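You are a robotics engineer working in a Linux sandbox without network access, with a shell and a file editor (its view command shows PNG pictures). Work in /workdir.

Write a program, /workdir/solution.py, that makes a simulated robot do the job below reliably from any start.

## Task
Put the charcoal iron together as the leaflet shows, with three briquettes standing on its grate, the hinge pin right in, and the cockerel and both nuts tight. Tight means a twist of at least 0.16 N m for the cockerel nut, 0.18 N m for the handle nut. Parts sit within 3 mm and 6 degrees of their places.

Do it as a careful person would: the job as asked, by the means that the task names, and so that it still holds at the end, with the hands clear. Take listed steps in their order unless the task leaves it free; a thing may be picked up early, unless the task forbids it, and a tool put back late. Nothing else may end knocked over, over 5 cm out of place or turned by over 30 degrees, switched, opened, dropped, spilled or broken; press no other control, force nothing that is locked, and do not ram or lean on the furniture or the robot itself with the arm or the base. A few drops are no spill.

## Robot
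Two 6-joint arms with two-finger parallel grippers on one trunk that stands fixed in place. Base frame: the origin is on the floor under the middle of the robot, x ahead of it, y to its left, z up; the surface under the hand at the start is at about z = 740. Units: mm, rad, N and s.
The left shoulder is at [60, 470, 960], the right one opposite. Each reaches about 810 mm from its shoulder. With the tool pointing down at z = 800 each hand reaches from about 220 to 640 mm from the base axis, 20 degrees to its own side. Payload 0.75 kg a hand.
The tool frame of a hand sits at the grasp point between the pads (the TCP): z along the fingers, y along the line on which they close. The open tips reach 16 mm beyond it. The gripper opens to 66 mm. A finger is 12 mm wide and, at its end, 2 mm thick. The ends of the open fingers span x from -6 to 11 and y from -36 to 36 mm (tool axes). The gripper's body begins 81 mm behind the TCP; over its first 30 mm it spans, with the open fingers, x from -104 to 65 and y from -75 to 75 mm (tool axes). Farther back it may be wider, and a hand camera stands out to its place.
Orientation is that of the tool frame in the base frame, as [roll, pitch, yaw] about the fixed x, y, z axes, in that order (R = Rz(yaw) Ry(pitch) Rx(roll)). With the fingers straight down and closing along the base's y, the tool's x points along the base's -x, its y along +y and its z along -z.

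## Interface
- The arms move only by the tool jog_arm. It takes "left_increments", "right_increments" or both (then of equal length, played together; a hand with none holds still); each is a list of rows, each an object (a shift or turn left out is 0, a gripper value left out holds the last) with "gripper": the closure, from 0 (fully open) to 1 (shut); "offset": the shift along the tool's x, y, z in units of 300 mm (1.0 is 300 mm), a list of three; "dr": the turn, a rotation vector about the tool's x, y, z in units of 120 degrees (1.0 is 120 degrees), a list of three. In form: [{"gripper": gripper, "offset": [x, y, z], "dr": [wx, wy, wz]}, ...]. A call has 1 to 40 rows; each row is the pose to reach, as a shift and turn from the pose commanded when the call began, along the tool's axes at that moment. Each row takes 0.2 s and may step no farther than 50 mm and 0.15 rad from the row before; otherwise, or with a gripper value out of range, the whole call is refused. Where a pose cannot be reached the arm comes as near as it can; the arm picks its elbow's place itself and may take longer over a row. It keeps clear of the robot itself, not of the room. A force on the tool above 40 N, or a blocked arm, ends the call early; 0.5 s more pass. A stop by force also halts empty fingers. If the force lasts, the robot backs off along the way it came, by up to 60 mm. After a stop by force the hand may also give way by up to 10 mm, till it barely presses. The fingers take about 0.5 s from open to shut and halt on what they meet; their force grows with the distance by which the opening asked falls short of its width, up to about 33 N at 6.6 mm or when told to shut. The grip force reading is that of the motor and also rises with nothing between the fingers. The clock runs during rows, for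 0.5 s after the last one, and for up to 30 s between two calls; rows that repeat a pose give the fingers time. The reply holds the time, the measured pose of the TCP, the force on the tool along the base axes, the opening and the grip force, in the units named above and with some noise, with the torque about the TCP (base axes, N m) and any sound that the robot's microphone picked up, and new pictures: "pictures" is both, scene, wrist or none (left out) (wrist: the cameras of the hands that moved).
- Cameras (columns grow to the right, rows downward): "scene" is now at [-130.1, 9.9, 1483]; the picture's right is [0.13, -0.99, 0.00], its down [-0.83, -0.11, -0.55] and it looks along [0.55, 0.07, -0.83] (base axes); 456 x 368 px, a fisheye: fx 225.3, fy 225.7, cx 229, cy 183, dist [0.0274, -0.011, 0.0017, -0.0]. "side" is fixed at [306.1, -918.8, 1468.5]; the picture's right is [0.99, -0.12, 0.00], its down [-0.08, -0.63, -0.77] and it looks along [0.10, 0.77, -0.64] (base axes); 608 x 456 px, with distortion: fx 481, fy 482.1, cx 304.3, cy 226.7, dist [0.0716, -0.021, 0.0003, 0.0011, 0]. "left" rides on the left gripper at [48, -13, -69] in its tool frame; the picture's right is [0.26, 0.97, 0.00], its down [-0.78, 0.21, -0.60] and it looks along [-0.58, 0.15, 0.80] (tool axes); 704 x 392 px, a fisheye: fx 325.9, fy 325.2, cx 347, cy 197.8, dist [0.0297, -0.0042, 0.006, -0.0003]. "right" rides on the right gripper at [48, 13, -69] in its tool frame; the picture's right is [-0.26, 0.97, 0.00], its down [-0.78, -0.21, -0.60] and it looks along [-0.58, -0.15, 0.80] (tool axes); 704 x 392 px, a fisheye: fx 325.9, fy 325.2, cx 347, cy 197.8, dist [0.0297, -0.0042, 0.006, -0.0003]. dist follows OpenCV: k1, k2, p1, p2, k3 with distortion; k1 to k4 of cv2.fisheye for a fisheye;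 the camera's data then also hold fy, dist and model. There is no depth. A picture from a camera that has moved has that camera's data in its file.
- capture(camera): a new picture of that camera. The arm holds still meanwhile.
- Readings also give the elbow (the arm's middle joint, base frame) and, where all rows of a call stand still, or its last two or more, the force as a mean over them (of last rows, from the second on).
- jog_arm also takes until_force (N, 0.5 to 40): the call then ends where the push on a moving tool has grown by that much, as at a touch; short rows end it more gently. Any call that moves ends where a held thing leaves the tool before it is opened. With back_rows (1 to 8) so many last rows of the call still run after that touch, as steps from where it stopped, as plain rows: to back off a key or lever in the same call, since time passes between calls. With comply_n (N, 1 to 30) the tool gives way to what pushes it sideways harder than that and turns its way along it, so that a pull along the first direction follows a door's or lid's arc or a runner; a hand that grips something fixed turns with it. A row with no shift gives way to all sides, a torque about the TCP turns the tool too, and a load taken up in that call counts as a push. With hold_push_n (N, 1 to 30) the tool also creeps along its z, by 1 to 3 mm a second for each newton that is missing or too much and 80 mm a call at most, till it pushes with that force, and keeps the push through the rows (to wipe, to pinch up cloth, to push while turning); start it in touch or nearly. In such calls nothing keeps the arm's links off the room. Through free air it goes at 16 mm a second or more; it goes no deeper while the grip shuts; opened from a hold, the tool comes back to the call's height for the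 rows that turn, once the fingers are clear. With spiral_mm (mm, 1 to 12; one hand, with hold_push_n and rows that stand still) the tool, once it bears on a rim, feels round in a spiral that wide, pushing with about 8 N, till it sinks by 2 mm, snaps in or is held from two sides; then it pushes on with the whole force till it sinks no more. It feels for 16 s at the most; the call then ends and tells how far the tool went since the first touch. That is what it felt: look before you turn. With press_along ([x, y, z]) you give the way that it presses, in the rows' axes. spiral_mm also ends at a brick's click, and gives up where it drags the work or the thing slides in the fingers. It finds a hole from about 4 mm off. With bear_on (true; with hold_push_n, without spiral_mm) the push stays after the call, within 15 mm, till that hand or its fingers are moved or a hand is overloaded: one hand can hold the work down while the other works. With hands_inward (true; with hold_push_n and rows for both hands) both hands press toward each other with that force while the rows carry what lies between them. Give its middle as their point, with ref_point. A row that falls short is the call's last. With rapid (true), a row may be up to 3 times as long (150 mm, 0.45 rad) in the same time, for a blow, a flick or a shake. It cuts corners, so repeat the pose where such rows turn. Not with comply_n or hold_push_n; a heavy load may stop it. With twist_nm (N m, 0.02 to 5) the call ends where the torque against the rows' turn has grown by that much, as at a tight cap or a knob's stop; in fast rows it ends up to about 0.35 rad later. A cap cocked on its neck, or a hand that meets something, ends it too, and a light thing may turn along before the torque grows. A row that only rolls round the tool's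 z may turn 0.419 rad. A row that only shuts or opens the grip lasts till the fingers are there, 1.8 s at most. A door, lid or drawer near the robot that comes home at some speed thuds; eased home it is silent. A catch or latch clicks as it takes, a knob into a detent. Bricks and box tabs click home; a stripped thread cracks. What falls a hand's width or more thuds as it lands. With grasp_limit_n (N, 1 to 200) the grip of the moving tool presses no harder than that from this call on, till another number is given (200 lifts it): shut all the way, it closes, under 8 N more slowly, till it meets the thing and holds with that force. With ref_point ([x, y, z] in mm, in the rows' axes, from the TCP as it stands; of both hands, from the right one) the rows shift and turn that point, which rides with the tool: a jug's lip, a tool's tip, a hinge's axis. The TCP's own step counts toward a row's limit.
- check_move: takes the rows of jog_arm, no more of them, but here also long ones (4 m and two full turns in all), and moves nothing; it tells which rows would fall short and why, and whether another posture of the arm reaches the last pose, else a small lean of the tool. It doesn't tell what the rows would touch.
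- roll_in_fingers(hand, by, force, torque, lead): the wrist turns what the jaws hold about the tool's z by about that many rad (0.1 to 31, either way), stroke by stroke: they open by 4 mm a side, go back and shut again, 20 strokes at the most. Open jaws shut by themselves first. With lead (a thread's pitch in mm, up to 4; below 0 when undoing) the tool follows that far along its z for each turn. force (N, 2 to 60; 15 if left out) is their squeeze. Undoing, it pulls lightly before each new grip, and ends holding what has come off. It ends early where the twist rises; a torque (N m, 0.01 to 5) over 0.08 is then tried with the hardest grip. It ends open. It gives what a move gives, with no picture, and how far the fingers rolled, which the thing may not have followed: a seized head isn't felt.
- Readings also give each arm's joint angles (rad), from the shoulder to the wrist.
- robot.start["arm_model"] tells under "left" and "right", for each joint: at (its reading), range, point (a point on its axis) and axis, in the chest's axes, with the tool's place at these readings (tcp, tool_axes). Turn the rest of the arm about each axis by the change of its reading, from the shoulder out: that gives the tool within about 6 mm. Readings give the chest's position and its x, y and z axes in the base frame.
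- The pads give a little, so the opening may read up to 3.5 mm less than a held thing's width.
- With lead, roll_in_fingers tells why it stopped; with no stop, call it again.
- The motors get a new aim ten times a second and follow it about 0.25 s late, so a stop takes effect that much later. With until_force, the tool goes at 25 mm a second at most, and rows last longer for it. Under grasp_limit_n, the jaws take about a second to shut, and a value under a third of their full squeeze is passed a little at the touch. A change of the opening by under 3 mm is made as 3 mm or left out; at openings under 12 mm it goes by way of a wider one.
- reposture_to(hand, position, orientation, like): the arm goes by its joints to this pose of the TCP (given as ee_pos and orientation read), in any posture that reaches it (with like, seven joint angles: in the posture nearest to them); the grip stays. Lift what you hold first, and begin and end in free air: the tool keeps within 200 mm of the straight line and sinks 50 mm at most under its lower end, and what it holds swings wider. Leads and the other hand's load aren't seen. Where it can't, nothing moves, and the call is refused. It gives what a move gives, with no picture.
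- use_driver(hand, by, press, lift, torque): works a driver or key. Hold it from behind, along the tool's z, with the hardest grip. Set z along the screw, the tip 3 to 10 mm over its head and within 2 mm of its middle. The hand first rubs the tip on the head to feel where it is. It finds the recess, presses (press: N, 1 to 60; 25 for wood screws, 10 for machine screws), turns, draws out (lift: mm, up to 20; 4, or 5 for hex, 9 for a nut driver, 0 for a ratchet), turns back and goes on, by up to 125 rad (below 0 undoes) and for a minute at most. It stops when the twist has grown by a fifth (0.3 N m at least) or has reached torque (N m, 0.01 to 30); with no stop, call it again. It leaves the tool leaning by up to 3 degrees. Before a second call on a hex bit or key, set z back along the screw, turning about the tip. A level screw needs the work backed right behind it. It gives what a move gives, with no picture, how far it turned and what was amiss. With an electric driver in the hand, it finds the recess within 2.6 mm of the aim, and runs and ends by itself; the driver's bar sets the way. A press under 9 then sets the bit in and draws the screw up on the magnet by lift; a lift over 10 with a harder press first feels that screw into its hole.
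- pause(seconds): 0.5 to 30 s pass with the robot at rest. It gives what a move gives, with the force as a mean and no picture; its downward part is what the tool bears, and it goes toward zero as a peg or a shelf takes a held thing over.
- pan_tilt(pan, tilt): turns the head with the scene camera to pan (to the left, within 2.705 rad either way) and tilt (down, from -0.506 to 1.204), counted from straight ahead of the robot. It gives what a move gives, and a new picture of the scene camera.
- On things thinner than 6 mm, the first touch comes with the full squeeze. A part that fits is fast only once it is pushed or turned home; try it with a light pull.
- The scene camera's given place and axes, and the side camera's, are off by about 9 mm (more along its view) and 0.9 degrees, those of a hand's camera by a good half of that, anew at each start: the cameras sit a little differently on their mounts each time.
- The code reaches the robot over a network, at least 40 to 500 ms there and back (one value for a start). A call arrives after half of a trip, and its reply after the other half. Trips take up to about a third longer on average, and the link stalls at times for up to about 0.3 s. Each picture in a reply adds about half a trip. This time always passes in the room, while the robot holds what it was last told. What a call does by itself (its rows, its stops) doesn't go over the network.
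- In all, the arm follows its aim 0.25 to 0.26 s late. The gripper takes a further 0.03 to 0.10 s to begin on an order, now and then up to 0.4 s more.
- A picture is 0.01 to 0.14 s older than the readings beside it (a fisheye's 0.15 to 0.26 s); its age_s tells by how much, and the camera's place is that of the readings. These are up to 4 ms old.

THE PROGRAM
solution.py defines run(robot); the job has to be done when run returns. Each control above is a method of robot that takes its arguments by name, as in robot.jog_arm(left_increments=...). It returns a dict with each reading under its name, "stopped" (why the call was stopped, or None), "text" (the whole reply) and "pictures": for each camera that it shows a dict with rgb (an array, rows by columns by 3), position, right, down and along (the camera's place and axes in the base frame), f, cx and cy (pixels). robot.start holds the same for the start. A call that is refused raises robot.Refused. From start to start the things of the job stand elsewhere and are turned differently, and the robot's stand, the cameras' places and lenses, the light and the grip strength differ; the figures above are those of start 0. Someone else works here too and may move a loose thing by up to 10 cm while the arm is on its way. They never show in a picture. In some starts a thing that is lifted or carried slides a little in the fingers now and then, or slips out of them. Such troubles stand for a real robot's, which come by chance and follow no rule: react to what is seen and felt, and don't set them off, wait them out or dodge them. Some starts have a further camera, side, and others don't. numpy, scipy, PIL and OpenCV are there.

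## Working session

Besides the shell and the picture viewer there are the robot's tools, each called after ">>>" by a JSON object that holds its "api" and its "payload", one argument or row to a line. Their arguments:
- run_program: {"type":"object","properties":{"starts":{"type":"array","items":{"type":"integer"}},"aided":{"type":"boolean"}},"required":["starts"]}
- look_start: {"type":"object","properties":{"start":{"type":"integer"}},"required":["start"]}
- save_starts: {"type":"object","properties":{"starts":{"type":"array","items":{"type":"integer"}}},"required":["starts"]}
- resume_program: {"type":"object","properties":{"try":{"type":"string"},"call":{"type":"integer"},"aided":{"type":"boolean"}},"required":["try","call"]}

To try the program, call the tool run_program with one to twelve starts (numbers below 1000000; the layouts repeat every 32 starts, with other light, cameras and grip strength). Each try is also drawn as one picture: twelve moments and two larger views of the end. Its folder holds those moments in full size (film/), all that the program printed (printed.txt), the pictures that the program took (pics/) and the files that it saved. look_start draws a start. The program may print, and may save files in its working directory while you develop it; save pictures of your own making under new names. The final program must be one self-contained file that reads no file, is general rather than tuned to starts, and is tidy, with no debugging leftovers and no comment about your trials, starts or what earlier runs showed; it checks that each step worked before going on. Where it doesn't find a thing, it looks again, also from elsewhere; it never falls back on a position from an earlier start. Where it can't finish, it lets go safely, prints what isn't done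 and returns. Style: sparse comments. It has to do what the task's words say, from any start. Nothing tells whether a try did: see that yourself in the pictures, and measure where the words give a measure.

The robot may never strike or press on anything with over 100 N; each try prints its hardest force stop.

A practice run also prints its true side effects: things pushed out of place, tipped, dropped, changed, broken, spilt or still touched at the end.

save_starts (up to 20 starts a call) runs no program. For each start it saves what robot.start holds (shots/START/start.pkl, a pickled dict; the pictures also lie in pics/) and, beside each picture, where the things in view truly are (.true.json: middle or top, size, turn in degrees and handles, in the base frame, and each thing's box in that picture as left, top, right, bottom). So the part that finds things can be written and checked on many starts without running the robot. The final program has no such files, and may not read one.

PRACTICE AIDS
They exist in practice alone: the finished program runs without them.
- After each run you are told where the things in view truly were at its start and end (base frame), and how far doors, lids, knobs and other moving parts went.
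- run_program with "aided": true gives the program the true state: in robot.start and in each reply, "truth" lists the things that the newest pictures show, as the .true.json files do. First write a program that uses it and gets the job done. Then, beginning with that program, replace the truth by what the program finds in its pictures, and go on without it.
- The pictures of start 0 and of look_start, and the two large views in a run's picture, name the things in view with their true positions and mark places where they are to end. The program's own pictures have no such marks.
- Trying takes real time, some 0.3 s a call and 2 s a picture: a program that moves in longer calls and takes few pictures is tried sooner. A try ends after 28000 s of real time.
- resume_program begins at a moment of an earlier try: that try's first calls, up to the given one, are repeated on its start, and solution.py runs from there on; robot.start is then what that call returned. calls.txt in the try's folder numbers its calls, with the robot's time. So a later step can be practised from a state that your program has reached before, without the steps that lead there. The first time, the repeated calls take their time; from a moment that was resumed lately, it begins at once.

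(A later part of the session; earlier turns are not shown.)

```bash
cd /workdir; sed -n 240,345p runs/038_start211/trace.txt | cut -c1-220
```

```text
274 691s == CK 5 cpu118
275 693s leap body[408.  60. 788.] -18 score0.09 n285 share0.22 False
275 693s leap body[408.  60. 788.] 18 score0.19 n530 share0.43 False
275 693s look l lid:0.68/0.43[ 0.9 -0.1 -0.1][ 0.1 -0.1 -0.1]
275 693s seated lid[409.  59. 869.] [ 0.4 -0.  -0.1] [ 0.2 -0.2 -0.1] score0.68 n715 share0.43
275 693s == CK 6 cpu119
275 693s drags [404.  60.]-13 l[69. -0.]n6->[385. -27.]-13c0 r[69. -0.]n4->[387. -87.]-13c1
275 693s plan long sleeve[ 308. -127.  759.] r15@[ 308. -127.] r15@[ 280. -270.]
279 722s look r long sleeve:0.60/1.00[ 0.2 -0.2 -2.6][ 0.8 -0.2  5.6]
280 724s look r long sleeve:0.67/1.00[-0.1  0.1 -0.8][ 0.1 -0.3 -0.2]
281 725s look r long sleeve:0.68/1.00[ 0.2  0.3 -0.4][ 0.1 -0.2 -0.3]
283 728s reached r gap25.9 F[-4. -5.  3.] [0.4 0.5 1.6]
284 729s close r gap14.8 F[-2. -3.  4.] w16.2
285 732s look r long sleeve:0.59/0.84[ 0.8  0.5 -3.1][-0.9  0.4 -0.4]
285 732s plan long sleeve[ 307. -127.  812.] r15@[ 307. -127.] r15@[ 280. -270.]
286 736s look r long sleeve:0.60/0.86[ 0.3  0.1 -1. ][-0.2  0.1  0.3]
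290 741s bear r gap14.8 F[-6. -5. 16.] -0.2 [ 0.5  1.5 -3.3]
293 746s look r long sleeve:0.66/1.00[-0.2 -0.2  0.3][ 0.2 -0.1  0.1]
293 746s == CK 6 cpu133
293 746s drags [405.  61.]-13 l[69. -0.]n6->[385. -27.]-13c0 r[69. -0.]n4->[387. -87.]-13c0
297 764s look l lid:0.76/0.61[-0.  -0.  -0.3][ 0.1 -0.2  0.1]
298 767s look l lid:0.72/0.40[0.4 0.  0.2][ 0.   0.1 -0. ]
299 768s look l lid:0.73/0.34[0.3 0.3 0.2][-0.   0.2  0. ]
301 771s reached l gap27.7 F[ 1. -2.  3.] [ 0.2  0.5 -0.4]
302 772s close l gap17.6 F[-3.  4.  5.] w17.8
303 775s drag l gap17.6 F[-8. 21.  1.] [-25.7 -22.8   0.2] [ 1.  -0.3 -4.1] None
304 777s drag l gap17.6 F[-4. 24.  2.] [-43.8 -29.9   0.2] [ 1.   0.2 -5.8] None
308 785s look l lid:0.67/0.47[-1.4 -0.1 -0.6][ 0.1  0.5 -0. ]
309 788s look l lid:0.74/1.00[-0.7 -0.2 -0.9][-0.  -0.2  0. ]
309 788s dragged [377. -33.]-8 hand [384. -29.]-7 plan [385. -27.]-13
309 788s == CK 6 cpu138
309 788s drags [377. -33.]-8 r[69. -0.]n4->[385. -93.]-8c0
313 811s look r lid:0.73/0.61[-0.3 -0.3 -1.5][-0.3 -0.1 -0.1]
314 814s look r lid:0.74/0.41[-0.6 -0.2 -0.5][-0.2  0.2  0.1]
315 815s look r lid:0.77/0.33[ 0.3 -0.   0.1][0.  0.3 0.1]
317 818s reached r gap27.7 F[0. 2. 2.] [-0.1  1.  -0.4]
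318 819s close r gap17.6 F[1. 2. 8.] w17.8
319 822s drag r gap17.6 F[ 8. 18. -8.] [ 15.2 -12.2   0.3] [ 0.4 -0.2 -3.3] None
320 823s drag r gap17.6 F[-11.   2.  -3.] [ 28.8 -22.8   0.1] [ 0.5 -0.5 -4. ] None
324 831s look r lid:0.71/0.48[ 0.8 -1.   0.3][ 0.1 -0.1 -0.1]
325 835s look r lid:0.75/1.00[-0.4 -0.2 -0.8][-0.2 -0.   0.1]
325 835s dragged [389. -96.]-4 hand [388. -95.]-4 plan [385. -93.]-8
325 835s == CK 6 cpu142
325 835s drags [389. -96.]-4
325 835s == CK 6 cpu145
325 835s drags [389. -96.]-4 r[69. -0.]n3->[361. -62.]-8c0
326 844s look r lid:0.76/0.61[-0.2 -0.6 -1.1][ 0.1 -0.2  0. ]
327 847s look r lid:0.71/0.41[-0.1 -0.1  0. ][-0.   0.5  0.2]
328 848s look r lid:0.76/0.35[ 0.4 -0.4 -0.1][0.  0.2 0. ]
330 851s reached r gap27.7 F[-2. -2.  3.] [1.1 0.2 3. ]
331 852s close r gap17.6 F[-4. -4.  3.] w17.8
332 855s drag r gap17.6 F[ -3. -16.   2.] [-22.1  22.8   3.3] [-1.3  0.4  2.6] None
333 857s drag r gap17.6 F[  1. -14.  -0.] [-28.   20.3   3. ] [-1.   0.7  4.2] None
337 864s look r lid:0.75/0.48[-0.2  0.4 -1.4][-0.1  0.  -0.4]
338 868s look r lid:0.79/0.96[-0.4  0.1 -1.2][-0.1 -0.1 -0. ]
338 868s dragged [367. -63.]-12 hand [368. -63.]-12 plan [361. -62.]-8
338 868s == CK 6 cpu149
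338 868s drags [367. -63.]-12
338 868s == CK 6 cpu152
338 868s drags [367. -63.]-12 r[69. -0.]n3->[ 358. -107.]-12c0 r[69. -0.]n6->[443. -85.]-20c0
339 879s look r lid:0.74/0.62[-0.2 -0.2 -1.7][ 0.1 -0.2 -0.1]
340 881s look r lid:0.74/0.39[ 0.1 -0.3 -0.4][-0.1  0.4  0.1]
341 883s look r lid:0.78/0.33[ 0.2 -0.4  0.5][-0.   0.3  0.1]
343 886s reached r gap27.7 F[-1. -1.  2.] [0.5 0.5 0.2]
344 887s close r gap17.6 F[-0. -2.  5.] w17.8
345 889s drag r gap17.6 F[ 8. 16. -7.] [  5.8 -10.3  -0. ] [ 0.9  0.1 -2.4] None
346 890s drag r gap17.6 F[ 6. 17. -6.] [ 12.8 -15.8  -0.3] [ 0.9  0.1 -3.2] None
350 898s look r lid:0.71/0.48[ 1.4 -0.4  0.3][ 0.  -0.2 -0.7]
351 901s look r lid:0.74/1.00[-0.2 -0.1 -1.1][-0.1 -0.1  0. ]
351 901s dragged [ 352. -102.]-8 hand [ 352. -101.]-8 plan [ 358. -107.]-12
351 901s == CK 6 cpu157
351 901s drags [ 352. -102.]-8 r[69. -0.]n7->[366.   2.]-8c0 l[69. -0.]n1->[353.   8.]-8c0 r[69. -0.]n8->[419. -96.]-18c0
352 908s look r lid:0.73/0.62[ 0.2 -0.3 -1.2][ 0.1 -0.2 -0.1]
353 910s look r lid:0.74/0.40[-0.3 -0.2 -0. ][-0.1  0.3  0.1]
354 912s look r lid:0.75/0.34[0.4 0.  0.2][0.  0.3 0. ]
356 915s reached r gap27.7 F[1. 1. 2.] [-0.  -0.6  0.5]
357 916s close r gap17.6 F[1. 0. 7.] w17.8
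358 920s drag r gap17.6 F[-10. -23.   8.] [-14.3  14.9   1.2] [-1.3 -0.1  3. ] None
359 921s drag r gap17.6 F[ -6. -22.   4.] [-28.5  20.2   1.1] [-1.1  0.3  4.2] None
363 929s look r lid:0.74/0.49[-0.5  0.9 -1.7][-0.3 -0.  -0.5]
364 932s look r lid:0.81/0.99[-0.6  0.3 -1.4][-0.1 -0.2 -0.2]
364 932s dragged [380.  -5.]-13 hand [380.  -6.]-13 plan [366.   2.]-8
364 932s == CK 6 cpu161
364 932s drags [380.  -5.]-13 r[69. -0.]n6->[424. -86.]-21c0
365 939s look r lid:0.75/0.61[-0.2  0.1 -1.9][-0.1 -0.1 -0.1]
366 941s look r lid:0.76/0.40[-0.3 -0.3 -0.7][-0.2  0.2  0.1]
367 943s look r lid:0.79/0.34[ 0.4 -0.1  0.3][0.  0.4 0.1]
369 946s reached r gap27.7 F[-1. -3.  1.] [-0.5  0.4  0.7]
370 947s close r gap17.6 F[ 0. -1.  4.] w17.8
371 950s drag r gap17.6 F[ 2. 16. -3.] [ 26.8 -21.6   1.8] [ 0.2 -0.9 -4.2] None
372 952s drag r gap17.6 F[-14.  -3.  -1.] [ 28.4 -23.8   1.4] [ 0.1 -1.4 -4.1] None
375 958s look r lid:0.76/0.48[-0.3  0.1 -1.5][-0.1 -0.  -0. ]
376 962s look r lid:0.82/0.98[-0.2 -0.3 -1.6][ 0.  -0.2  0.1]
376 962s dragged [422. -81.]-17 hand [421. -81.]-17 plan [424. -86.]-21
376 962s == CK 6 cpu165
376 962s drags [422. -81.]-17 r[69. -0.]n2->[408. -55.]-17c0 r[69. -0.]n3->[438. -89.]-21c0
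377 968s look r lid:0.76/0.61[-0.5 -0.1 -1.8][-0.1 -0.1 -0. ]
378 971s look r lid:0.74/0.40[-0.4 -0.1 -0.4][0.  0.2 0. ]
379 972s look r lid:0.77/0.35[0.1 0.3 0.3][ 0.1  0.2 -0. ]
381 975s reached r gap27.7 F[-1. -2.  2.] [0.9 0.5 0.8]
382 976s close r gap17.6 F[ 0. -1.  6.] w17.8
383 978s drag r gap17.6 F[-10. -20.   4.] [-14.7  18.3   1.1] [-1.5  0.2  2.4] None
384 980s drag r gap17.6 F[ -6. -21.   4.] [-29.3  26.5   1.4] [-1.3  0.5  4.3] None
388 988s look r lid:0.77/0.48[-0.6  0.3  0.4][-0.1  0.1 -0.7]
389 991s look r lid:0.83/0.99[-0.4  0.  -0.6][-0.  -0.1 -0.1]
389 991s dragged [403. -47.]-20 hand [403. -48.]-20 plan [408. -55.]-17
```

```bash
cd /workdir; cat lib.py | head -120; ls runs/038_start211 runs/038_start211/ck | head -100; grep -E "drags|dragged" runs/038_start211/trace.txt | cut -c1-160 | tail -40
```

```text
import pickle,json,glob,time,os,sys
from plot import plot,grid
for f in sorted(glob.glob('/workdir/src/*.py')): exec(compile(open(f).read(),f,'exec'))
def TRACE(*a): pass
np.set_printoptions(linewidth=200,suppress=True,precision=2)
TR=pickle.load(open('/workdir/truth0.pkl','rb'))
def gam(im,g=.6): return (255*(im/255.)**g).astype(np.uint8)
def pack(ims,path='/workdir/v/a.png',W=1900):
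    rows=[[]];w=0
    for i in ims:
        if w+i.shape[1]>W and rows[-1]: rows.append([]);w=0
        rows[-1].append(i);w+=i.shape[1]
    R=[np.hstack([cv2.copyMakeBorder(i,0,max(j.shape[0] for j in r)-i.shape[0],0,0,0) for i in r]) for r in rows]
    W=max(r.shape[1] for r in R)
    cv2.imwrite(path,np.vstack([cv2.copyMakeBorder(r,0,0,0,W-r.shape[1],0) for r in R]))
def rpose(r,h): return frame(r[h+'_ee_pos'],Rotation.from_euler('xyz',r[h+'_orientation']).as_matrix())
TN={'body':'charcoal iron body','lid':'iron lid','grate':'fire grate','briquette':'charcoal briquette','shutter':'air shutter','hinge pin':'hinge pin','cockerel':'cockerel nut','short sleeve':'short sleeve','long sleeve':'long sleeve','shield':'heat shield','handle':'wooden handle','nut':'handle nut'}
def draw(w,v,z=1.,things=None,g=.7):
    im=cv2.resize(gam(v.rgb,g)[...,::-1],None,fx=z,fy=z,interpolation=cv2.INTER_CUBIC);b=inv(w.camera(v))
    im=(im*(.6+.4/255*cv2.resize(v.free,im.shape[1::-1]))[...,None]).astype(np.uint8)
    for t in things or w.things:
        T=b@t.pose;e=(v.whole if t.parent is v.arm else v).edges_of(t.shape,T,[(o.shape,b@o.pose) for o in w.things if o is not t],pitch=3);uv=v.project(carry(T,e.P))
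        for (x,y),r in zip((uv+.5)*z-.5,e.rim): cv2.circle(im,(int(x*16),int(y*16)),10,((0,0,255) if r else (0,255,0)) if t in v.seen else (255,0,0),-1,16,4)
    return im[::-1,::-1].copy()
def report(w,st):
    out=[];A=[];B=[]
    near=lambda t:min((np.array(x['centre']) for x in TR[st%32] if x['name']==TN.get(t.kind.name)),key=lambda c:norm(c-t.centre))
    ts=[t for t in w.things if t.kind.name in TN]
    D=np.array([t.centre-near(t) for t in ts]);C=np.array([np.r_[t.centre[:2]-[450,0],300] for t in ts])/300;ok=norm(D,axis=1)<18
    M=np.linalg.lstsq(C[ok],D[ok],rcond=None)[0];R=D-C@M
    for k in [k for f in FAMILIES for k in f]:
        if len(w.all(k))<k.count: out.append(f'MISSING {k.name}')
        for t in w.all(k):
            if t in ts:
                d=R[ts.index(t)]
                out.append(f"{k.name[:3]}{100*getattr(t,'rating',0):.0f}"+(f' {np.round(d,0)}' if norm(d)>2.5 and not(k is NUT and norm(d)>30) else ''))
    return ' '.join(out)+f' off {M[2].round()}'
def load_log(run):
    L=pickle.load(open(f'/workdir/runs/{run}/log.pkl','rb'))
    fs={k:sorted(glob.glob(f'/workdir/runs/{run}/pics/*_{k}.png')) for k in('left','right','scene','side')}
    for l in L:
        for k,p in l['reply']['pictures'].items(): p['file']=fs[k].pop(0) if fs[k] else None
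    return L
def with_rgb(l):
    r=dict(l['reply']);r['pictures']={k:dict(p,rgb=cv2.imread(p['file'])[...,::-1].copy()) for k,p in r['pictures'].items()};return r
def survey_log(run,n=14):
    L=load_log(run);w=Planner(SimpleNamespace(start=L[0]['reply']));V=[]
    for l in L[1:]:
        for k in l['reply']['pictures']:
            if k in('left','right') and len(V)<n:
                a=w.arms[k=='right'];a.take(with_rgb(l));V.append(w.open_view(a))
    return w,V

class Pk(pickle.Pickler):
    def persistent_id(s,o):
        if isinstance(o,Kind): return 'K',o.name
        if isinstance(o,Shape):
            return next(('S',k.name) for k in KINDS if k.shape is o)
        if isinstance(o,View) or type(o).__name__=='Recorder': return 'N',''
        if isinstance(o,Grip) and id(o) in GRIPID: return 'G',GRIPID[id(o)]
class Unpk(pickle.Unpickler):
    def find_class(s,m,n): return globals()[n] if n in('Job','Planner','Arm','Thing','Grip') else Job if n=='Dry' else super().find_class(m,n)
    def persistent_load(s,p):
        K={k.name:k for k in KINDS}
        return K[p[1]] if p[0]=='K' else K[p[1]].shape if p[0]=='S' else K[p[1][0]].grips[p[1][1]] if p[0]=='G' else None
KINDS=[k for f in FAMILIES for k in f]+[STAND,LEAFLET]
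GRIPID={id(g):(k.name,i) for k in KINDS for i,g in enumerate(k.grips)}
def dump(w,path):
    for a in w.arms: a.reply=dict(a.reply,pictures={})
    Pk(open(path,'wb')).dump(w)
def why(w,t,pose=None,way=None,top=6):
    pose=t.pose if pose is None else pose;k=t.kind;rows=[]
    for arm in w.arms:
        for g in w.grips(k,arm):
            if way is not None and not g.final: continue
            c=effort(arm,pose@k.same@g.T,g.opening,k.weight)
            for s in np.argsort(c)[:24]:
                if np.isfinite(c[s]):
                    e,gaps=w.hindrance(arm,t,pose@k.same[s],g,LIFTS if way is None else way,())
                    worst=sorted(gaps.items(),key=lambda x:x[1])[:2]
                    rows.append((c[s]+e if np.isfinite(e) else 99-min(gaps.values(),default=-50),f"{arm.name[0]} g{k.grips.index(g)} w{g.width} lean{angle((pose@k.same[s]@g.T)[:3,2],-Z):.0f} c{c[s]:.1f} e{e:.1f} "+' '.join(f"{'table' if o is None else 'platform' if o is PLATFORM else o.kind.name}{v:.1f}" for o,v in worst)))
    print(' ',k.name,carry(pose,k.shape.centre).round(),len(rows),'options');[print('    ',r[1]) for r in sorted(rows)[:top]]
def load(path): return Unpk(open(path,'rb')).load()
def topview(w,extra=(),z=.6):
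    im=cv2.cvtColor(np.uint8(150+100*(w.inland>0)),cv2.COLOR_GRAY2BGR);im=cv2.resize(im,None,fx=3*z,fy=3*z)
    px=lambda P:np.int32(cell_of(P)*3*z)
    for t in w.things: cv2.fillConvexPoly(im,cv2.convexHull(px(carry(t.pose,t.shape.corners))),[(60,60,60),(200,120,0),(0,170,220),(0,0,200),(130,180,230),(255,255,255)][t.kind.tone]) if t.kind in FIXED else 0
    for t in w.things: cv2.fillConvexPoly(im,cv2.convexHull(px(carry(t.pose,t.shape.corners))),[(60,60,60),(200,120,0),(0,170,220),(0,0,200),(130,180,230),(255,255,255)][t.kind.tone]) if t.kind not in FIXED else 0
    for P,c in extra: cv2.polylines(im,[cv2.convexHull(px(P))],True,c,1)
    return im.transpose(1,0,2)[::-1,::-1][:,int(120*z):-int(120*z)].copy()
class Unpk2(Unpk):
    def persistent_load(s,p): return globals()[p[1]] if p[0]=='C' else KINDS[[k.name for k in KINDS].index(p[1][0])].grips[0] if p[0]=='G' else super().persistent_load(p)
def loadck(run,n): return Unpk2(open(f'/workdir/runs/{run}/ck/{n}.pkl','rb')).load()
def rectify(v,T,xs,ys,z,k=8):
    x,y=np.meshgrid(np.arange(xs[0],xs[1],1/k),np.arange(ys[1],ys[0],-1/k));uv=v.project(carry(T,np.dstack([x,y,0*x+z]).reshape(-1,3))).reshape(*x.shape,2)
    im=cv2.remap(gam(v.rgb)[...,::-1].copy(),np.float32(uv),None,cv2.INTER_CUBIC)
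    for a in range(int(np.ceil(xs[0]/10))*10,xs[1],10): cv2.line(im,((a-xs[0])*k,0),((a-xs[0])*k,12),(0,0,255));cv2.putText(im,str(a),((a-xs[0])*k+2,24),0,.45,(0,0,255))
    for a in range(int(np.ceil(ys[0]/10))*10,ys[1],10): cv2.line(im,(0,(ys[1]-a)*k),(12,(ys[1]-a)*k),(0,0,255));cv2.putText(im,str(a),(14,(ys[1]-a)*k),0,.45,(0,0,255))
    return im
class Unpk3(Unpk2):
    def persistent_load(s,p): return STEPS[p[1]] if p[0]=='T' else [k for k in KINDS if k.name==p[1][0]][0].grips[p[1][1]] if p[0]=='G' else super().persistent_load(p)
    def find_class(s,m,n): return globals()[n] if n=='Fitting' else super().find_class(m,n)
def loadck(run,n):
    w=Unpk3(open(f'/workdir/runs/{run}/ck/{n}.pkl','rb')).load();w.__dict__.setdefault('screens',[]);return w
def cks(run): return sorted(int(os.path.basename(f)[:-4]) for f in glob.glob(f'/workdir/runs/{run}/ck/*.pkl'))
def pictures(w,L,a,b):
    "yields (n,arm) with the logged reply taken, for the calls a<n<=b that have a picture"
    for l in L:
        if a<l['n']<=b:
            r=with_rgb(l)
            for arm in w.arms: arm.take(r)
            for k in r['pictures']:
                if k in('left','right'): yield l['n'],w.arms[k=='right']
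runs/038_start211:
calls.txt
ck
dbg
film
film.png
log.pkl
pics
printed.txt
solution.py
trace.txt

runs/038_start211/ck:
0.npy
0.pkl
110.npy
110.pkl
131.npy
131.pkl
132.npy
132.pkl
142.npy
142.pkl
161.npy
161.pkl
162.npy
162.pkl
169.npy
169.pkl
188.npy
188.pkl
189.npy
189.pkl
197.npy
197.pkl
214.npy
214.pkl
215.npy
215.pkl
222.npy
222.pkl
23.npy
23.pkl
245.npy
245.pkl
246.npy
246.pkl
254.npy
254.pkl
274.npy
274.pkl
275.npy
275.pkl
293.npy
293.pkl
309.npy
309.pkl
325.npy
325.pkl
338.npy
338.pkl
351.npy
351.pkl
364.npy
364.pkl
376.npy
376.pkl
389.npy
389.pkl
400.npy
400.pkl
413.npy
413.pkl
42.npy
42.pkl
424.npy
424.pkl
437.npy
437.pkl
448.npy
448.pkl
461.npy
461.pkl
472.npy
472.pkl
483.npy
483.pkl
494.npy
494.pkl
505.npy
505.pkl
518.npy
518.pkl
529.npy
529.pkl
540.npy
540.pkl
551.npy
551.pkl
56.npy
716 1757s drags [414. -65.]-38 r[69. -0.]n3->[450. -93.]-38c0 r[69. -0.]n3->[415. -64.]-42c0
727 1783s dragged [415. -64.]-38 hand [414. -63.]-37 plan [450. -93.]-38
727 1783s drags [415. -64.]-38 r[69. -0.]n3->[451. -92.]-38c0 r[69. -0.]n4->[405. -53.]-43c0
738 1809s dragged [415. -64.]-38 hand [413. -63.]-37 plan [451. -92.]-38
738 1809s drags [415. -64.]-38 r[69. -0.]n3->[451. -92.]-38c0 r[69. -0.]n4->[405. -54.]-43c0
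749 1834s dragged [415. -65.]-38 hand [414. -63.]-37 plan [451. -92.]-38
749 1834s drags [415. -65.]-38 r[69. -0.]n3->[450. -92.]-38c0 r[69. -0.]n4->[404. -54.]-43c0
760 1860s dragged [415. -64.]-38 hand [414. -63.]-37 plan [450. -92.]-38
760 1860s drags [415. -64.]-38 r[69. -0.]n3->[451. -92.]-38c0 r[69. -0.]n4->[405. -54.]-43c0
771 1886s dragged [415. -65.]-38 hand [413. -62.]-37 plan [451. -92.]-38
771 1886s drags [415. -65.]-38 r[69. -0.]n3->[450. -93.]-38c0 r[69. -0.]n3->[415. -64.]-42c0
782 1912s dragged [415. -65.]-38 hand [413. -63.]-37 plan [450. -93.]-38
782 1912s drags [415. -65.]-38 r[69. -0.]n3->[450. -93.]-38c0 r[69. -0.]n4->[405. -54.]-43c0
793 1938s dragged [415. -65.]-38 hand [413. -63.]-37 plan [450. -93.]-38
793 1938s drags [415. -65.]-38 r[69. -0.]n3->[450. -93.]-38c0 r[69. -0.]n3->[416. -64.]-42c0
804 1964s dragged [415. -65.]-38 hand [413. -63.]-37 plan [450. -93.]-38
804 1964s drags [415. -65.]-38 r[69. -0.]n3->[450. -93.]-38c0 r[69. -0.]n3->[415. -64.]-42c0
815 1990s dragged [414. -65.]-38 hand [413. -64.]-37 plan [450. -93.]-38
815 1990s drags [414. -65.]-38 r[69. -0.]n3->[450. -93.]-38c0 r[69. -0.]n4->[404. -55.]-43c0
826 2016s dragged [415. -65.]-38 hand [412. -63.]-37 plan [450. -93.]-38
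826 2016s drags [415. -65.]-38 r[69. -0.]n3->[450. -93.]-38c0 r[69. -0.]n4->[404. -54.]-43c0
837 2041s dragged [415. -65.]-38 hand [413. -63.]-37 plan [450. -93.]-38
837 2041s drags [415. -65.]-38 r[69. -0.]n3->[450. -93.]-38c0 r[69. -0.]n4->[404. -54.]-43c0
848 2067s dragged [415. -66.]-38 hand [413. -63.]-37 plan [450. -93.]-38
848 2067s drags [415. -66.]-38 r[69. -0.]n3->[450. -93.]-38c0 r[69. -0.]n4->[404. -55.]-43c0
859 2093s dragged [415. -65.]-38 hand [415. -65.]-37 plan [450. -93.]-38
859 2093s drags [415. -65.]-38 r[69. -0.]n3->[450. -93.]-38c0 r[69. -0.]n4->[404. -54.]-43c0
870 2119s dragged [415. -66.]-38 hand [414. -64.]-37 plan [450. -93.]-38
870 2119s drags [415. -66.]-38 r[69. -0.]n3->[450. -93.]-38c0 r[69. -0.]n4->[404. -55.]-43c0
881 2145s dragged [414. -66.]-38 hand [412. -64.]-37 plan [450. -93.]-38
881 2145s drags [414. -66.]-38 r[69. -0.]n3->[450. -94.]-38c0 r[69. -0.]n4->[404. -55.]-43c0
892 2170s dragged [414. -66.]-38 hand [413. -65.]-37 plan [450. -94.]-38
892 2170s drags [414. -66.]-38 r[69. -0.]n3->[450. -94.]-38c0 r[69. -0.]n4->[404. -55.]-43c0
903 2196s dragged [414. -66.]-38 hand [411. -64.]-37 plan [450. -94.]-38
903 2196s drags [414. -66.]-38 r[69. -0.]n3->[450. -94.]-38c0 r[69. -0.]n4->[404. -55.]-43c0
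914 2222s dragged [414. -66.]-38 hand [413. -65.]-37 plan [450. -94.]-38
914 2222s drags [414. -66.]-38 r[69. -0.]n3->[450. -94.]-38c0 r[69. -0.]n4->[404. -55.]-43c0
925 2247s dragged [415. -66.]-38 hand [413. -65.]-37 plan [450. -94.]-38
925 2247s drags [415. -66.]-38 r[69. -0.]n3->[450. -93.]-38c0 r[69. -0.]n4->[404. -55.]-43c0
936 2273s dragged [415. -66.]-38 hand [413. -65.]-37 plan [450. -93.]-38
```

```bash
cd /workdir; cat src/g_kinds.py; cat src/h_shop.py
```

```text
# How the parts lie and how they are held

class Grip:
    """The tool's pose T in a part's frame. Only a final grip suits the assembly; the others serve to move the part.

    A grip that skims goes on down from T till the fingertips touch what the part lies on.
    """

    def __init__(self, T, width, final=True, cost=0.0, pads=PAD, skims=False):
        self.T, self.width, self.final, self.cost, self.pads, self.skims = T, width, final, cost, pads, skims
        self.opening, self.release = min(round(width) + 10, OPEN), round(width) + 5


def pinch(point, width, pitches, depths=(10,), across=0, roll=0, final=None, flips=(0, 180), axial=False, cost=0.0):
    """Grips that close along a part's y axis, turned by across or roll, and are pitched about that line.

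    The point lies so deep in the fingers, whose tips are at 16. The pitches in final suit the assembly.
    """
    pads = [shift(0 if axial else 3.4, 0, depth) for depth in depths]
    return [Grip(frame(point) @ turn(X, roll) @ turn(Z, across) @ turn(Y, pitch) @ DOWN @ turn(Z, flip) @ inv(P), width,
                 final is None or pitch in final, cost + 0.15 * (P[2, 3] - depths[0]), P, P[2, 3] > 16)
            for pitch in pitches for flip in flips for P in pads]


def spins(step, over=False):
    return [turn(X, flip) @ turn(Z, yaw) for flip in (0, 180)[:1 + over] for yaw in range(0, 360, step)]


def wall_grips():
    leans = range(-45, 46, 15)
    grips = [pinch((WALL / 2, 0, RIM - 9), WALL, leans, (7,), 90)]
    for s in BOTH:
        grips.append(pinch((-12, s * 38, 87), 7.5, leans, (7,), cost=0.2))
        for x in (31.5, 73.5, 115.5, 149):
            slope = heading(np.array([2, half_width(x + 1) - half_width(x - 1)]))
            grips.append(pinch((x, s * (half_width(x) - WALL / 2), RIM - 9), WALL, leans, (7,), s * slope))
    return grips


def sleeve_kind(name, length):
    return Kind(name, sleeve_shape(length), STEEL, [(UPRIGHT, 1), (turn(X, 90), 180)], 2, spins(15, True),
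                [pinch((0, 0, length - 9), 16.2, (0, 15, 30, 45), final=(0, 15)),
                 pinch((0, 0, length - 9), 16.2, (45, 60, 90), (13,), final=())])


UPRIGHT = np.eye(4)
LEANS = (0, -15, 15, -30, 30, -42, 42)
BODY = Kind("body", body_shape(), IRON, [(UPRIGHT, 360)], grips=wall_grips())
COVER = Kind("lid", lid_shape(), IRON, [(UPRIGHT, 360)], grips=[pinch((72.5, 0, 12), 17.8, [0], [12], flips=[180])], weight=0.6)
LUMP = Grip(shift(z=RIM) @ COVER.grips[0].T, COVER.grips[0].width, pads=COVER.grips[0].pads)
GRATE = Kind("grate", grate_shape(), IRON, [(UPRIGHT, 360)], grips=[
    pinch((77.5, 0, 46), 51.9, LEANS, (6,), 90), pinch((101.7, 0, 46), 25.2, LEANS, (6,), final=(), cost=1.5)], weight=0.35)
BRIQUETTE = Kind("briquette", briquette_shape(), IRON, [(UPRIGHT, 60), (turn(X, 90), 180)], 3, spins(60, True), [
    pinch((0, 0, 36), 32.9, (0, 15, 30, 45), (8,)), pinch((0, 0, 30), 38, (45, 90), (7,), 90, final=(), cost=1)], 15)
SHUTTER = Kind("shutter", shutter_shape(), BRASS, [(UPRIGHT, 360)], grips=[
    pinch((40, 0, 8.7), 17.6, (25, 35, 45), (12.8,)), pinch((40, 0, 8.7), 17.6, (0, -20, -40), (12.8,), final=()),
    pinch((40, 0, 9.3), 11.3, (0, -25, 25, -45, 45), (12.8,), 90, final=(), cost=0.5),
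    pinch((40, 0, 9.3), 20.4, (-46, -38, 38, 46), (12.8,), 45, final=(), cost=2),
    pinch((40, 0, 9.3), 20.4, (-46, -38, 38, 46), (12.8,), -45, final=(), cost=2),
    pinch((23, 0, 1.3), 41.6, (0,), (15.2,), final=(), cost=2)])
PIN = Kind("hinge pin", pin_shape(), BRASS, [(turn(Y, 90), 360)], 1, spins(15), [
    pinch((0, 0, 4.5), 16, [90], (11.7, 13), flips=[180]), pinch((0, 0, 7), 16, (105, 120), (11.7, 13), flips=[180]),
    pinch((0, 0, 7.5), 16, (60, 90, 120), (11.7, 13), final=())])
COCKEREL = Kind("cockerel", cockerel_shape(), BRASS, [(UPRIGHT, 360), (turn(X, 100), 360), (turn(X, -100), 360)], grips=[
    pinch((0, 0, 33), 7, (0,), (12,), axial=True), pinch((0, 0, 30), 7, (-25, 25), final=()),
    pinch((1.3, 0, 33), 35.5, (-130, -100, -75, -60, -52, 52, 60, 75, 100, 130), (12, 14), 90, final=()),
    pinch((0, 0, 4), 25, (-125, -100, -75, 75, 100, 125), (11,), 90, final=(), cost=2)])
SHORT_SLEEVE, LONG_SLEEVE = sleeve_kind("short sleeve", SHORT), sleeve_kind("long sleeve", LONG)
SHIELD = Kind("shield", shield_shape(), BRASS, [(shift(z=18), 180), (UPRIGHT, 180)], 1, spins(180, True), [
    pinch((0, 0, 1), 54, (0, 15, 30, 40), (11,)),
    *(pinch((x, 0, 1), 54, (0, -15, 15, -28, 28, -40, 40), (12,), cost=-x / 16) for x in (-12, -24, -35, -46)),
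    *(pinch((x, 0, 1), 54, (0, -15, 15), (19,), cost=4 - x / 16) for x in (0, -20))])
HANDLE = Kind("handle", handle_shape(), RED, [(UPRIGHT, 180)], 1, spins(180, True), [
    pinch((0, 0, 11.5), 23.2, (0, 15, 30, 42), (8, 10), final=(0, 15, 30)),
    pinch((-58, 0, 11.5), 23, (0, 25, -25, -40, -50), (8,), final=(), cost=1),
    pinch((-58, 0, 11.5), 23, (-40, -50), (8,), roll=90, final=(), cost=1),
    *(pinch((x, 0, 11.5), 23, (36, 44, 52), (8,), roll=90, final=(), cost=1) for x in (-18, 0, 18))],
    tumbles=[(turn(Y, 90), 180), (turn(X, 90), 180)])
NUT = Kind("nut", nut_shape(), BRASS, [(UPRIGHT, 1)], 2, spins(15), [
    pinch((0, 0, 10), 25.9, (0,), (8.5,), flips=(0,), axial=True), pinch((0, 0, 10), 25.9, (15, 30, 42), final=()),
    pinch((0, 0, 8), 25.9, (132, 139), (13,), final=())],
    tumbles=[(turn(X, 90), 360), (turn(X, 48), 360), (turn(X, 180), 1)])
BOARD = Kind("board", board_shape(), WOOD, [(UPRIGHT, 360)])
STAND = Kind("stand", stand_shape(), WOOD, [(UPRIGHT, 180)])
LEAFLET = Kind("leaflet", leaflet_shape(), BARE, [])
FAMILIES = [[BODY, COVER, GRATE], [BOARD], [SHIELD], [BRIQUETTE], [HANDLE], [PIN, COCKEREL, SHUTTER, NUT],
            [SHORT_SLEEVE, LONG_SLEEVE]]
FIXED = (BOARD, STAND, LEAFLET)
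CRADLE = shift(-11.3, -70, 16.3) @ turn(Y, 90)  # the board's rest for the pin
DEBUG = False


class Step:
    """A step of the leaflet.

    The part begins to mate at entry mm from its seat along way_out, with its point tip, and is let go at drop mm.
    Each row of swerve is such a distance, a shift along the iron and a tilt about the tip. After each stride the hand
    checks that the part has followed.
    """

    def __init__(self, kind, seat, entry, way_out=Z, drop=0.0, tip=(0, 0, 0), swerve=((0, 0, 0),), stride=10):
        self.kind, self.seat, self.entry, self.way_out, self.drop, self.tip = kind, seat, entry, way_out, drop, frame(tip)
        self.swerve, self.stride = np.transpose(swerve), stride
        self.way = np.array([self.pose(out) for out in np.linspace(drop, entry + 25, int(entry / 20) + 3)])

    @property
    def number(self):
        return STEPS.index(self)

    def pose(self, out):
        ahead, tilt = (np.interp(out, self.swerve[0], row) for row in self.swerve[1:])
        return frame(out * self.way_out + ahead * X) @ self.seat @ self.tip @ turn(Y, tilt) @ inv(self.tip)


def on_studs(kind, height, xs=STUDS, drop=0.0):
    return [Step(kind, shift(x, 0, RIM + height), STUD_TOP - height, drop=drop, stride=18 if len(xs) == 1 else 30) for x in xs]


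STEPS = [Step(SHUTTER, shift(-0.4, 0, 16.5) @ turn(Y, -90), 30,
              swerve=[(5, 0, 0), (15, 1, 0), (25, 2.2, -3), (33, 2.2, -3), (42, -3, -3), (55, -9, -3)]),
         Step(GRATE, shift(5, 0, FLOOR), RIM - FLOOR - 5.9, tip=(80, 0, 6)),
         *(Step(BRIQUETTE, shift(5 + x, 0, FLOOR + 9.5) @ turn(Z, 30), 48, stride=20) for x in BAYS[::-1]),
         Step(COVER, shift(0.4, 0, RIM), 20.5, tip=(72, 0, 0), stride=3,
              swerve=[(1, 0, 0), (7, -1, -2.5), (12, -1.2, -2.5), (15.5, 2.5, -2.5)]),
         Step(PIN, shift(HINGE_X, -LUG - 16, HINGE_Z) @ turn(X, -90), 88, -Y, tip=(0, 0, 100)),
         Step(COCKEREL, shift(FRONT_STUD, 0, RIM + LID), FRONT_TOP - RIM - LID),
         *on_studs(SHORT_SLEEVE, LID, drop=6), *on_studs(SHIELD, LID + SHORT, [np.mean(STUDS)], 10),
         *on_studs(LONG_SLEEVE, LID + SHORT + 2), *on_studs(HANDLE, LID + SHORT + 2 + LONG, [np.mean(STUDS)]),
         *on_studs(NUT, LID + SHORT + 2 + LONG + 23)]
COVER_STEP, SHIELD_STEP = map([step.kind for step in STEPS].index, (COVER, SHIELD))
ELBOW_ROOM = np.array([(-50, -170, 0), (30, -170, 0), (240, -50, 0), (240, 50, 0), (120, 80, 0), (-50, 70, 0)])
WIDE_BERTH = np.c_[mirrored([-130, 130, 330], [160, 170, 110]), np.zeros(6)]
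# Degrees a stroke, how high over the seat the nut is gripped, and the hand's lift and opening to turn back
STROKES = {COCKEREL: (180, 1.5, 38, 21), NUT: (296, 3, 5, 34)}
WIND = 148  # the wrist's roll at the end of a stroke
TWIST = 0.24  # N m


# Moving the hands among the things, and looking at them

MARGIN = 3  # kept free round the gripper's body, where that can be done


def separation(a, A, pitch, b, B):
    """The gap between shape a at each of the poses A and shape b at B."""
    T = inv(B) @ A
    gap = b.distance(carry(T, a.centre[None])) - a.radius
    near = gap < 25
    if near.any():
        gap[near] = np.minimum(b.distance(carry(T[near], a.skin(pitch))), a.distance(carry(inv(T[near]), b.corners)))
    return gap


class Shop(World):
    def __init__(self, robot):
        super().__init__(robot)
        self.parked, self.last_view, self.lost, self.margin = set(), None, [], MARGIN

    def gaps(self, arm, tools, opening, load=None, skip=(), leeway=0):
        """The room that a hand, its load and its forearm have at each pose, by obstacle; None is the table and the walls."""
        parts = [(finger_shape(round(opening)), tools, 5, 0), (palm_shape(arm.side), tools, 14, self.margin)]
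        if load:
            parts.append((load.shape, tools @ load.local, 7, 0))
        obstacles = {t: (t.shape, t.pose) for t in self.things if t is not load and t not in skip}
        obstacles.update({shape: (shape, T) for shape, T in [(PLATFORM, np.eye(4)), *self.screens]})
        gaps = {key: np.min([separation(a, A, pitch, *obstacle) - margin for a, A, pitch, margin in parts], 0)
                for key, obstacle in obstacles.items()}
        limb = forearm(arm.side, tools)
        for thing in self.things:
            if thing in gaps and thing.centre[2] + thing.shape.radius > limb[..., 2].min() - 60:
                gaps[thing] = np.minimum(gaps[thing], thing.shape.distance(carry(inv(thing.pose), limb), 60) - 35)
        corners = np.concatenate([carry(A, a.corners) for a, A, *_ in parts], 1)
        gaps[None] = (np.minimum(corners - self.bounds[0], self.bounds[1] - corners) + leeway * Y).min((1, 2))
        return gaps

    def room(self, *hand, **options):
        return np.min(list(self.gaps(*hand, **options).values()), 0)

    def route(self, arm, end, opening):
        """The joints along a free way up, across and down."""
        def room(path):
            return self.room(arm, forward(arm.side, path), opening, arm.held, leeway=20).min()

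        start, step = arm.goal, 32 if arm.held else 42
        ends = forward(arm.side, [start, end])
        first, last = np.minimum([room([start]), room([end])], 4) - 1
        best = -12, None
        for detour in ([], [PARKED]):
            for level in (0, 820, 860, 900, 950, 1000, 1060):
                lifts = np.maximum(level - ends[:, 2, 3], 0)
                raised = drawn_in(arm.side, shift(z=lifts) @ ends, arm.weight)
                raised = arm.solve(np.where(lifts[:, None, None] > 0, raised, ends))[0]
                a, b = (np.clip(q, arm.low + arm.offsets, HIGH + arm.offsets) if abs(q - p).max() < 1.5 else p
                        for q, p in zip(raised, (start, end)))
                corners = [a, *detour, b]
                up, down = arm.between(start, a, step, True), arm.between(b, end, step, True)
                across = np.concatenate([[a], *(arm.between(*leg, step) for leg in zip(corners, corners[1:]))])
                spare = min(room(up) - first, room(down) - last, room(across) - 15)
                best = max(best, (spare, [*up, *across[1:], *down]), key=lambda option: option[0])
                if spare >= 0:
                    return best[1]
            if best[0] > -5:
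                break
        if best[1] is None:
            raise Trouble("no free way for the hand")
        return best[1]

    def go(self, arm, T, opening=None, **options):
        arm.regain_step()
        arm.unlearn()
        arm.play(self.route(arm, arm.solve(T)[0], arm.gap if arm.held else max(arm.opening, opening or 0)), opening, **options)
        self.require_free(arm)

    def other(self, arm):
        return self.arms[arm.side < 0]

    def require_free(self, arm):
        if arm.halted:
            raise Trouble(f"the {arm.name} arm was halted: {arm.reply['stopped'] or 'out of reach'}")

    def park(self, arm):
        if arm not in self.parked:
            self.go(arm, forward(arm.side, PARKED))
            self.parked.add(arm)

    def come_in(self):
        """Brings in the hands that start far out. An upper arm that leans back first turns away from the wall's shelf."""
        for arm in self.arms[::-1]:
            arm.regain_step()
            leaning = arm.read[1] < min(arm.low[1] - 0.1, 0)
            corners = [arm.goal, *([np.r_[1.05, q[1:]] for q in (arm.goal, PARKED)] if leaning else [PARKED])]
            if leaning or arm.side > 0 or arm.pose[1, 3] > 440:
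                arm.play(np.concatenate([arm.between(*leg, 38) for leg in zip(corners, corners[1:])]))
        self.parked.add(self.arms[1])

    def travel(self, arm, T, opening=None):
        """Takes a hand to a pose for a look, with the other one out of the way."""
        self.park(self.other(arm))
        self.parked.discard(arm)
        self.go(arm, T, opening, rest=3, pictures="wrist")

    def snap(self, arm):
        if arm.name not in arm.reply["pictures"]:
            arm.play([arm.goal], rest=2, pictures="wrist")
        moved = abs(arm.read - arm.read_at_picture).sum()
        self.P[arm.slot, arm.slot] += np.eye(6) * (0.08 * DEG) ** 2 * (moved + 0.03)
        self.last_view = self.open_view(arm)
        arm.read_at_picture, arm.reply = arm.read, dict(arm.reply, pictures={})
        return self.last_view

    def look(self, arm, *wanted, only=False):
        """Updates all that shows in a new picture, and tells whether the wanted things are seen in it."""
        view = self.snap(arm)
        eye = self.camera(view)[:3, 3]
        for thing in sorted(self.things, key=lambda t: norm(t.centre - eye) / t.shape.radius):
            if not only and thing.kind is not LEAFLET and thing not in wanted and thing is not arm.held:
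                fit = self.match(view, thing)
                plain = fit.share > 0.7 and fit.count > 70 and thing.parent is None
                thing.misses = 0 if fit.good else thing.misses + plain
        seen = [self.spot(view, thing) for thing in wanted if thing is not arm.held]
        if arm.held:
            seen.append(self.spot(view, arm.held) or arm.held not in wanted)
        for thing in [t for t in self.things if t.misses > 1 and t.kind not in FIXED]:
            self.lose(thing)
        TRACE(self, 'look', view, wanted, seen)
        return all(seen)

    def spot(self, view, thing):
        """Fits a thing that matters now, also if it has shifted somewhat."""
        held = isinstance(thing.parent, Arm)
        self.unsettle(thing, 0.2, 0.4 if held else 0.2)
        before = self.remember()
        near = self.match(view, thing)
        if near.good and near.score > 0.6 and near.doubt < 8:
            return True
        after, seen = self.remember(), near.good and near.score > 0.38
        needed = max(0 if held else 0.42, near.score * (near.doubt < 20) + 0.08)
        middle, axis = (thing.grip.pads, Y) if held else (frame(thing.root.centre), Z)
        leaps = (-24, 24, -48, 48) if held else (0, -18, 18) if thing.kind in (BODY, COVER) else ()
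        for i, leap in enumerate((0, *leaps)):
            self.restore(before)
            thing.root.local = middle @ turn(axis, leap) @ inv(middle) @ thing.root.local
            self.unsettle(thing, 5 if held else 18 if i else 7, 11)
            far = self.match(view, thing)
            TRACE(self, 'leap', thing, leap, far)
            if far.good and far.score > max(needed, (0.45 if held else 0.58) * (i > 0)):
                after, seen, needed = self.remember(), True, far.score
            if seen and not i:
                break
        self.restore(after)
        return seen

    def lose(self, thing):
        TRACE(self, 'lost', thing)
        if isinstance(thing.parent, Arm):
            thing.parent.held = None
        if thing.parent:
            self.fallen.add(thing.kind)
        self.lost.append((thing.kind, thing.pose))
        self.things.remove(thing)
        thing.parent, thing.local = None, shift(z=-1e4)

    def visible(self, view, T, thing):
        """How many pixels of a thing's outline a picture like this one would show from the tool pose T."""
        arm = view.arm
        back = inv(T @ arm.mount)
        others = [(t.shape, T @ t.local if t is arm.held else t.pose) for t in self.things if t is not thing] + self.screens
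        others = [(s, back @ U) for s, U in others if overlap(s, back @ U, thing.shape, back @ thing.pose)]
        return 8 * view.edges_of(thing.shape, back @ thing.pose, others, 8).rim.sum()

    def outlooks(self, arm, point, distance, earlier=(), slant=0):
        """Free tool poses, best first, from which the camera sees a point at a slant, unlike the earlier pictures."""
        yaw, lean, toward, farther = mesh(np.arange(-180, 180, 20), [10, 24, 38], np.arange(0, 360, 45), [1, 1.3, 1.7])
        R = attitude(yaw, lean, toward)
        camera = R @ arm.mount
        sight = camera[:, :3, :3] @ unit(np.array([0, -0.08, 1]))
        T = frame(point - (distance * farther)[:, None] * sight - camera[:, :3, 3], R[:, :3, :3])
        q, slack = arm.solve(T)
        cost = 4 * (1 - np.cos((angle(sight, -Z) - slant) * DEG)) + 1.5 * farther
        cost += 0.25 * norm(q - arm.joints, axis=1) + 0.01 / np.maximum(slack, 0.01)
        for view in earlier:
            cost += 0.6 * np.exp(-norm(q - view.read, axis=1) ** 2 / 0.5) * (view.arm is arm)
            cost += np.exp(-norm((T @ arm.mount - self.camera(view))[:, :3, 3], axis=1) / 60)
        order = [i for i in np.argsort(cost) if slack[i] > 0.1]
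        for i in range(0, len(order), 40):
            batch = T[order[i:i + 40]]
            yield from batch[self.room(arm, batch, OPEN, arm.held) > 20]

    def glance(self, point, distance, views, arm=None, slant=0):
        """Adds a picture of a place to the views. While a tall thing is missing, the hands keep above its height."""
        arm = arm or self.arms[int(point[1] < 0)]
        self.screens = [(CANOPY, np.eye(4))] if self.things and {BODY, COVER} & set(self.missing()) else []
        T = next(self.outlooks(arm, np.r_[point[:2], TABLE], distance, views, slant), None)
        if T is not None:
            self.travel(arm, T, None if arm.held else OPEN)
            views.append(self.snap(arm))
        self.screens = []

    def examine(self, thing):
        """Takes a close look at a thing and what is around it."""
        arm = self.arms[int(thing.centre[1] < 0)]
        self.travel(arm, next(self.outlooks(arm, thing.centre, 180), arm.pose), OPEN)
        if not self.look(arm, thing):
            self.lose(thing)

    def missing(self):
        return [kind for family in FAMILIES for kind in family if len(self.all(kind)) < kind.count]

    def survey(self, distance, aside=0):
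        """Pictures of the whole table."""
        views = []
        for arm in self.arms:
            for x, y in ((340, 470), (600, 480), (620, 260), (360, 250), (340, 30), (540, -10), (470, 140)):
                self.glance(np.array([x + aside, -arm.side * (y + aside)]), distance, views, arm)
        return views

    def identify(self, views, patience=1):
        for family in FAMILIES:
            self.discover(family, views, patience)
            for board in self.all(BOARD) if PIN in family and not self.all(PIN) else ():
                self.find_among(PIN, [[board.pose @ CRADLE]], carry(board.pose @ CRADLE, PIN.shape.centre), views)
            for shield in self.all(SHIELD):
                if shield.parent is None and shield.centre[2] > TABLE + 13 and not self.all(STAND):
                    self.add(STAND, shift(*shield.centre[:2], TABLE) @ turn(Z, heading(shield.pose[:, 0])), (2, 2, 0.3), (0.2, 0.2, 2))
        TRACE(self, 'identify', views)

    def first_survey(self):
        self.come_in()
        views = self.survey(340)
        for family in FAMILIES[:2]:
            self.discover(family, views)
        self.map_room(views)
        self.identify(views)
        self.identify(views, 2)
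        if self.missing():
            self.identify(views + self.survey(250, 40), 2)

    def landings(self, kind, pose):
        """Poses in which a thing may have stayed on top of others, or leaning on them, after a fall from about a pose."""
        middle, found = frame(carry(pose, kind.shape.centre)), []
        for tilt, yaw in product([np.eye(4), *turn(X, [-15, 15]), *turn(Y, [-15, 15])], turn(Z, [-12, 0, 12])):
            T = shift(z=np.arange(30, TABLE - middle[2, 3], -2)) @ middle @ tilt @ yaw @ inv(middle) @ pose
            T = T[carry(T, kind.shape.corners)[..., 2].min(1) > TABLE - 2]
            touches = np.any([separation(kind.shape, T, 7, t.shape, t.pose) < 0 for t in self.things], 0)
            found += list(T[touches][:7:6])
        return found

    def find_among(self, kind, poses, point, views):
        """Adds a thing if the pictures bear out one of these groups of poses."""
        rating, guess = self.best_of(self.guesses([(kind, group) for group in poses], point, views), views)
        TRACE(self, 'among', kind.name, rating * 100, guess and guess[1][2, :3])
        return self.try_guess(*guess, views) if rating > LIKELY else None

    def scrutinize(self, thing):
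        """Decides from near by how a thing has come to lie."""
        kind, point, views = thing.kind, thing.centre, []
        for _ in range(2):
            self.glance(point, 125 + kind.shape.radius, views, slant=35)
        self.things.remove(thing)
        if not self.find_among(kind, [*self.lying(kind, point), self.landings(kind, thing.pose)], point, views):
            self.things.append(thing)

    def recover_lost(self):
        """Looks for the things that were not where they had been, first around there."""
        known = list(self.things)
        for kind, pose in self.lost:
            point, views = carry(pose, kind.shape.centre), [self.last_view]
            for distance, dx, dy in ((280, 0, 0), (330, 0, 0), (250, 70, 70), (250, -70, -70), (250, 70, -70), (250, -70, 70)):
                if self.missing():
                    self.glance(point[:2] + [dx, dy], distance, views)
                    for thing in self.things:
                        if thing.kind is not LEAFLET:
                            self.match(views[-1], thing)
                    self.identify(views[-3:])
                if len(views) > 3 and kind in self.fallen and kind in self.missing():
                    self.find_among(kind, [self.landings(kind, pose)], point, views[1:])
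        self.lost = []
        for thing in [t for t in self.things if t.kind in self.fallen and t not in known]:
            self.scrutinize(thing)

    def need(self, kind):
        """A loose thing of this kind."""
        for attempt in range(3):
            self.recover_lost()
            loose = [t for t in self.all(kind) if not isinstance(t.parent, Thing)]
            if loose:
                return min(loose, key=lambda t: (t.parent is None, norm(t.centre - [350, 0, TABLE])))
            if attempt < 2:
                self.fallen.add(kind)
                self.identify(self.survey(300 - 70 * attempt, 60 * attempt - 30), 3)
        raise Missing(f"the {kind.name} was not found")
```

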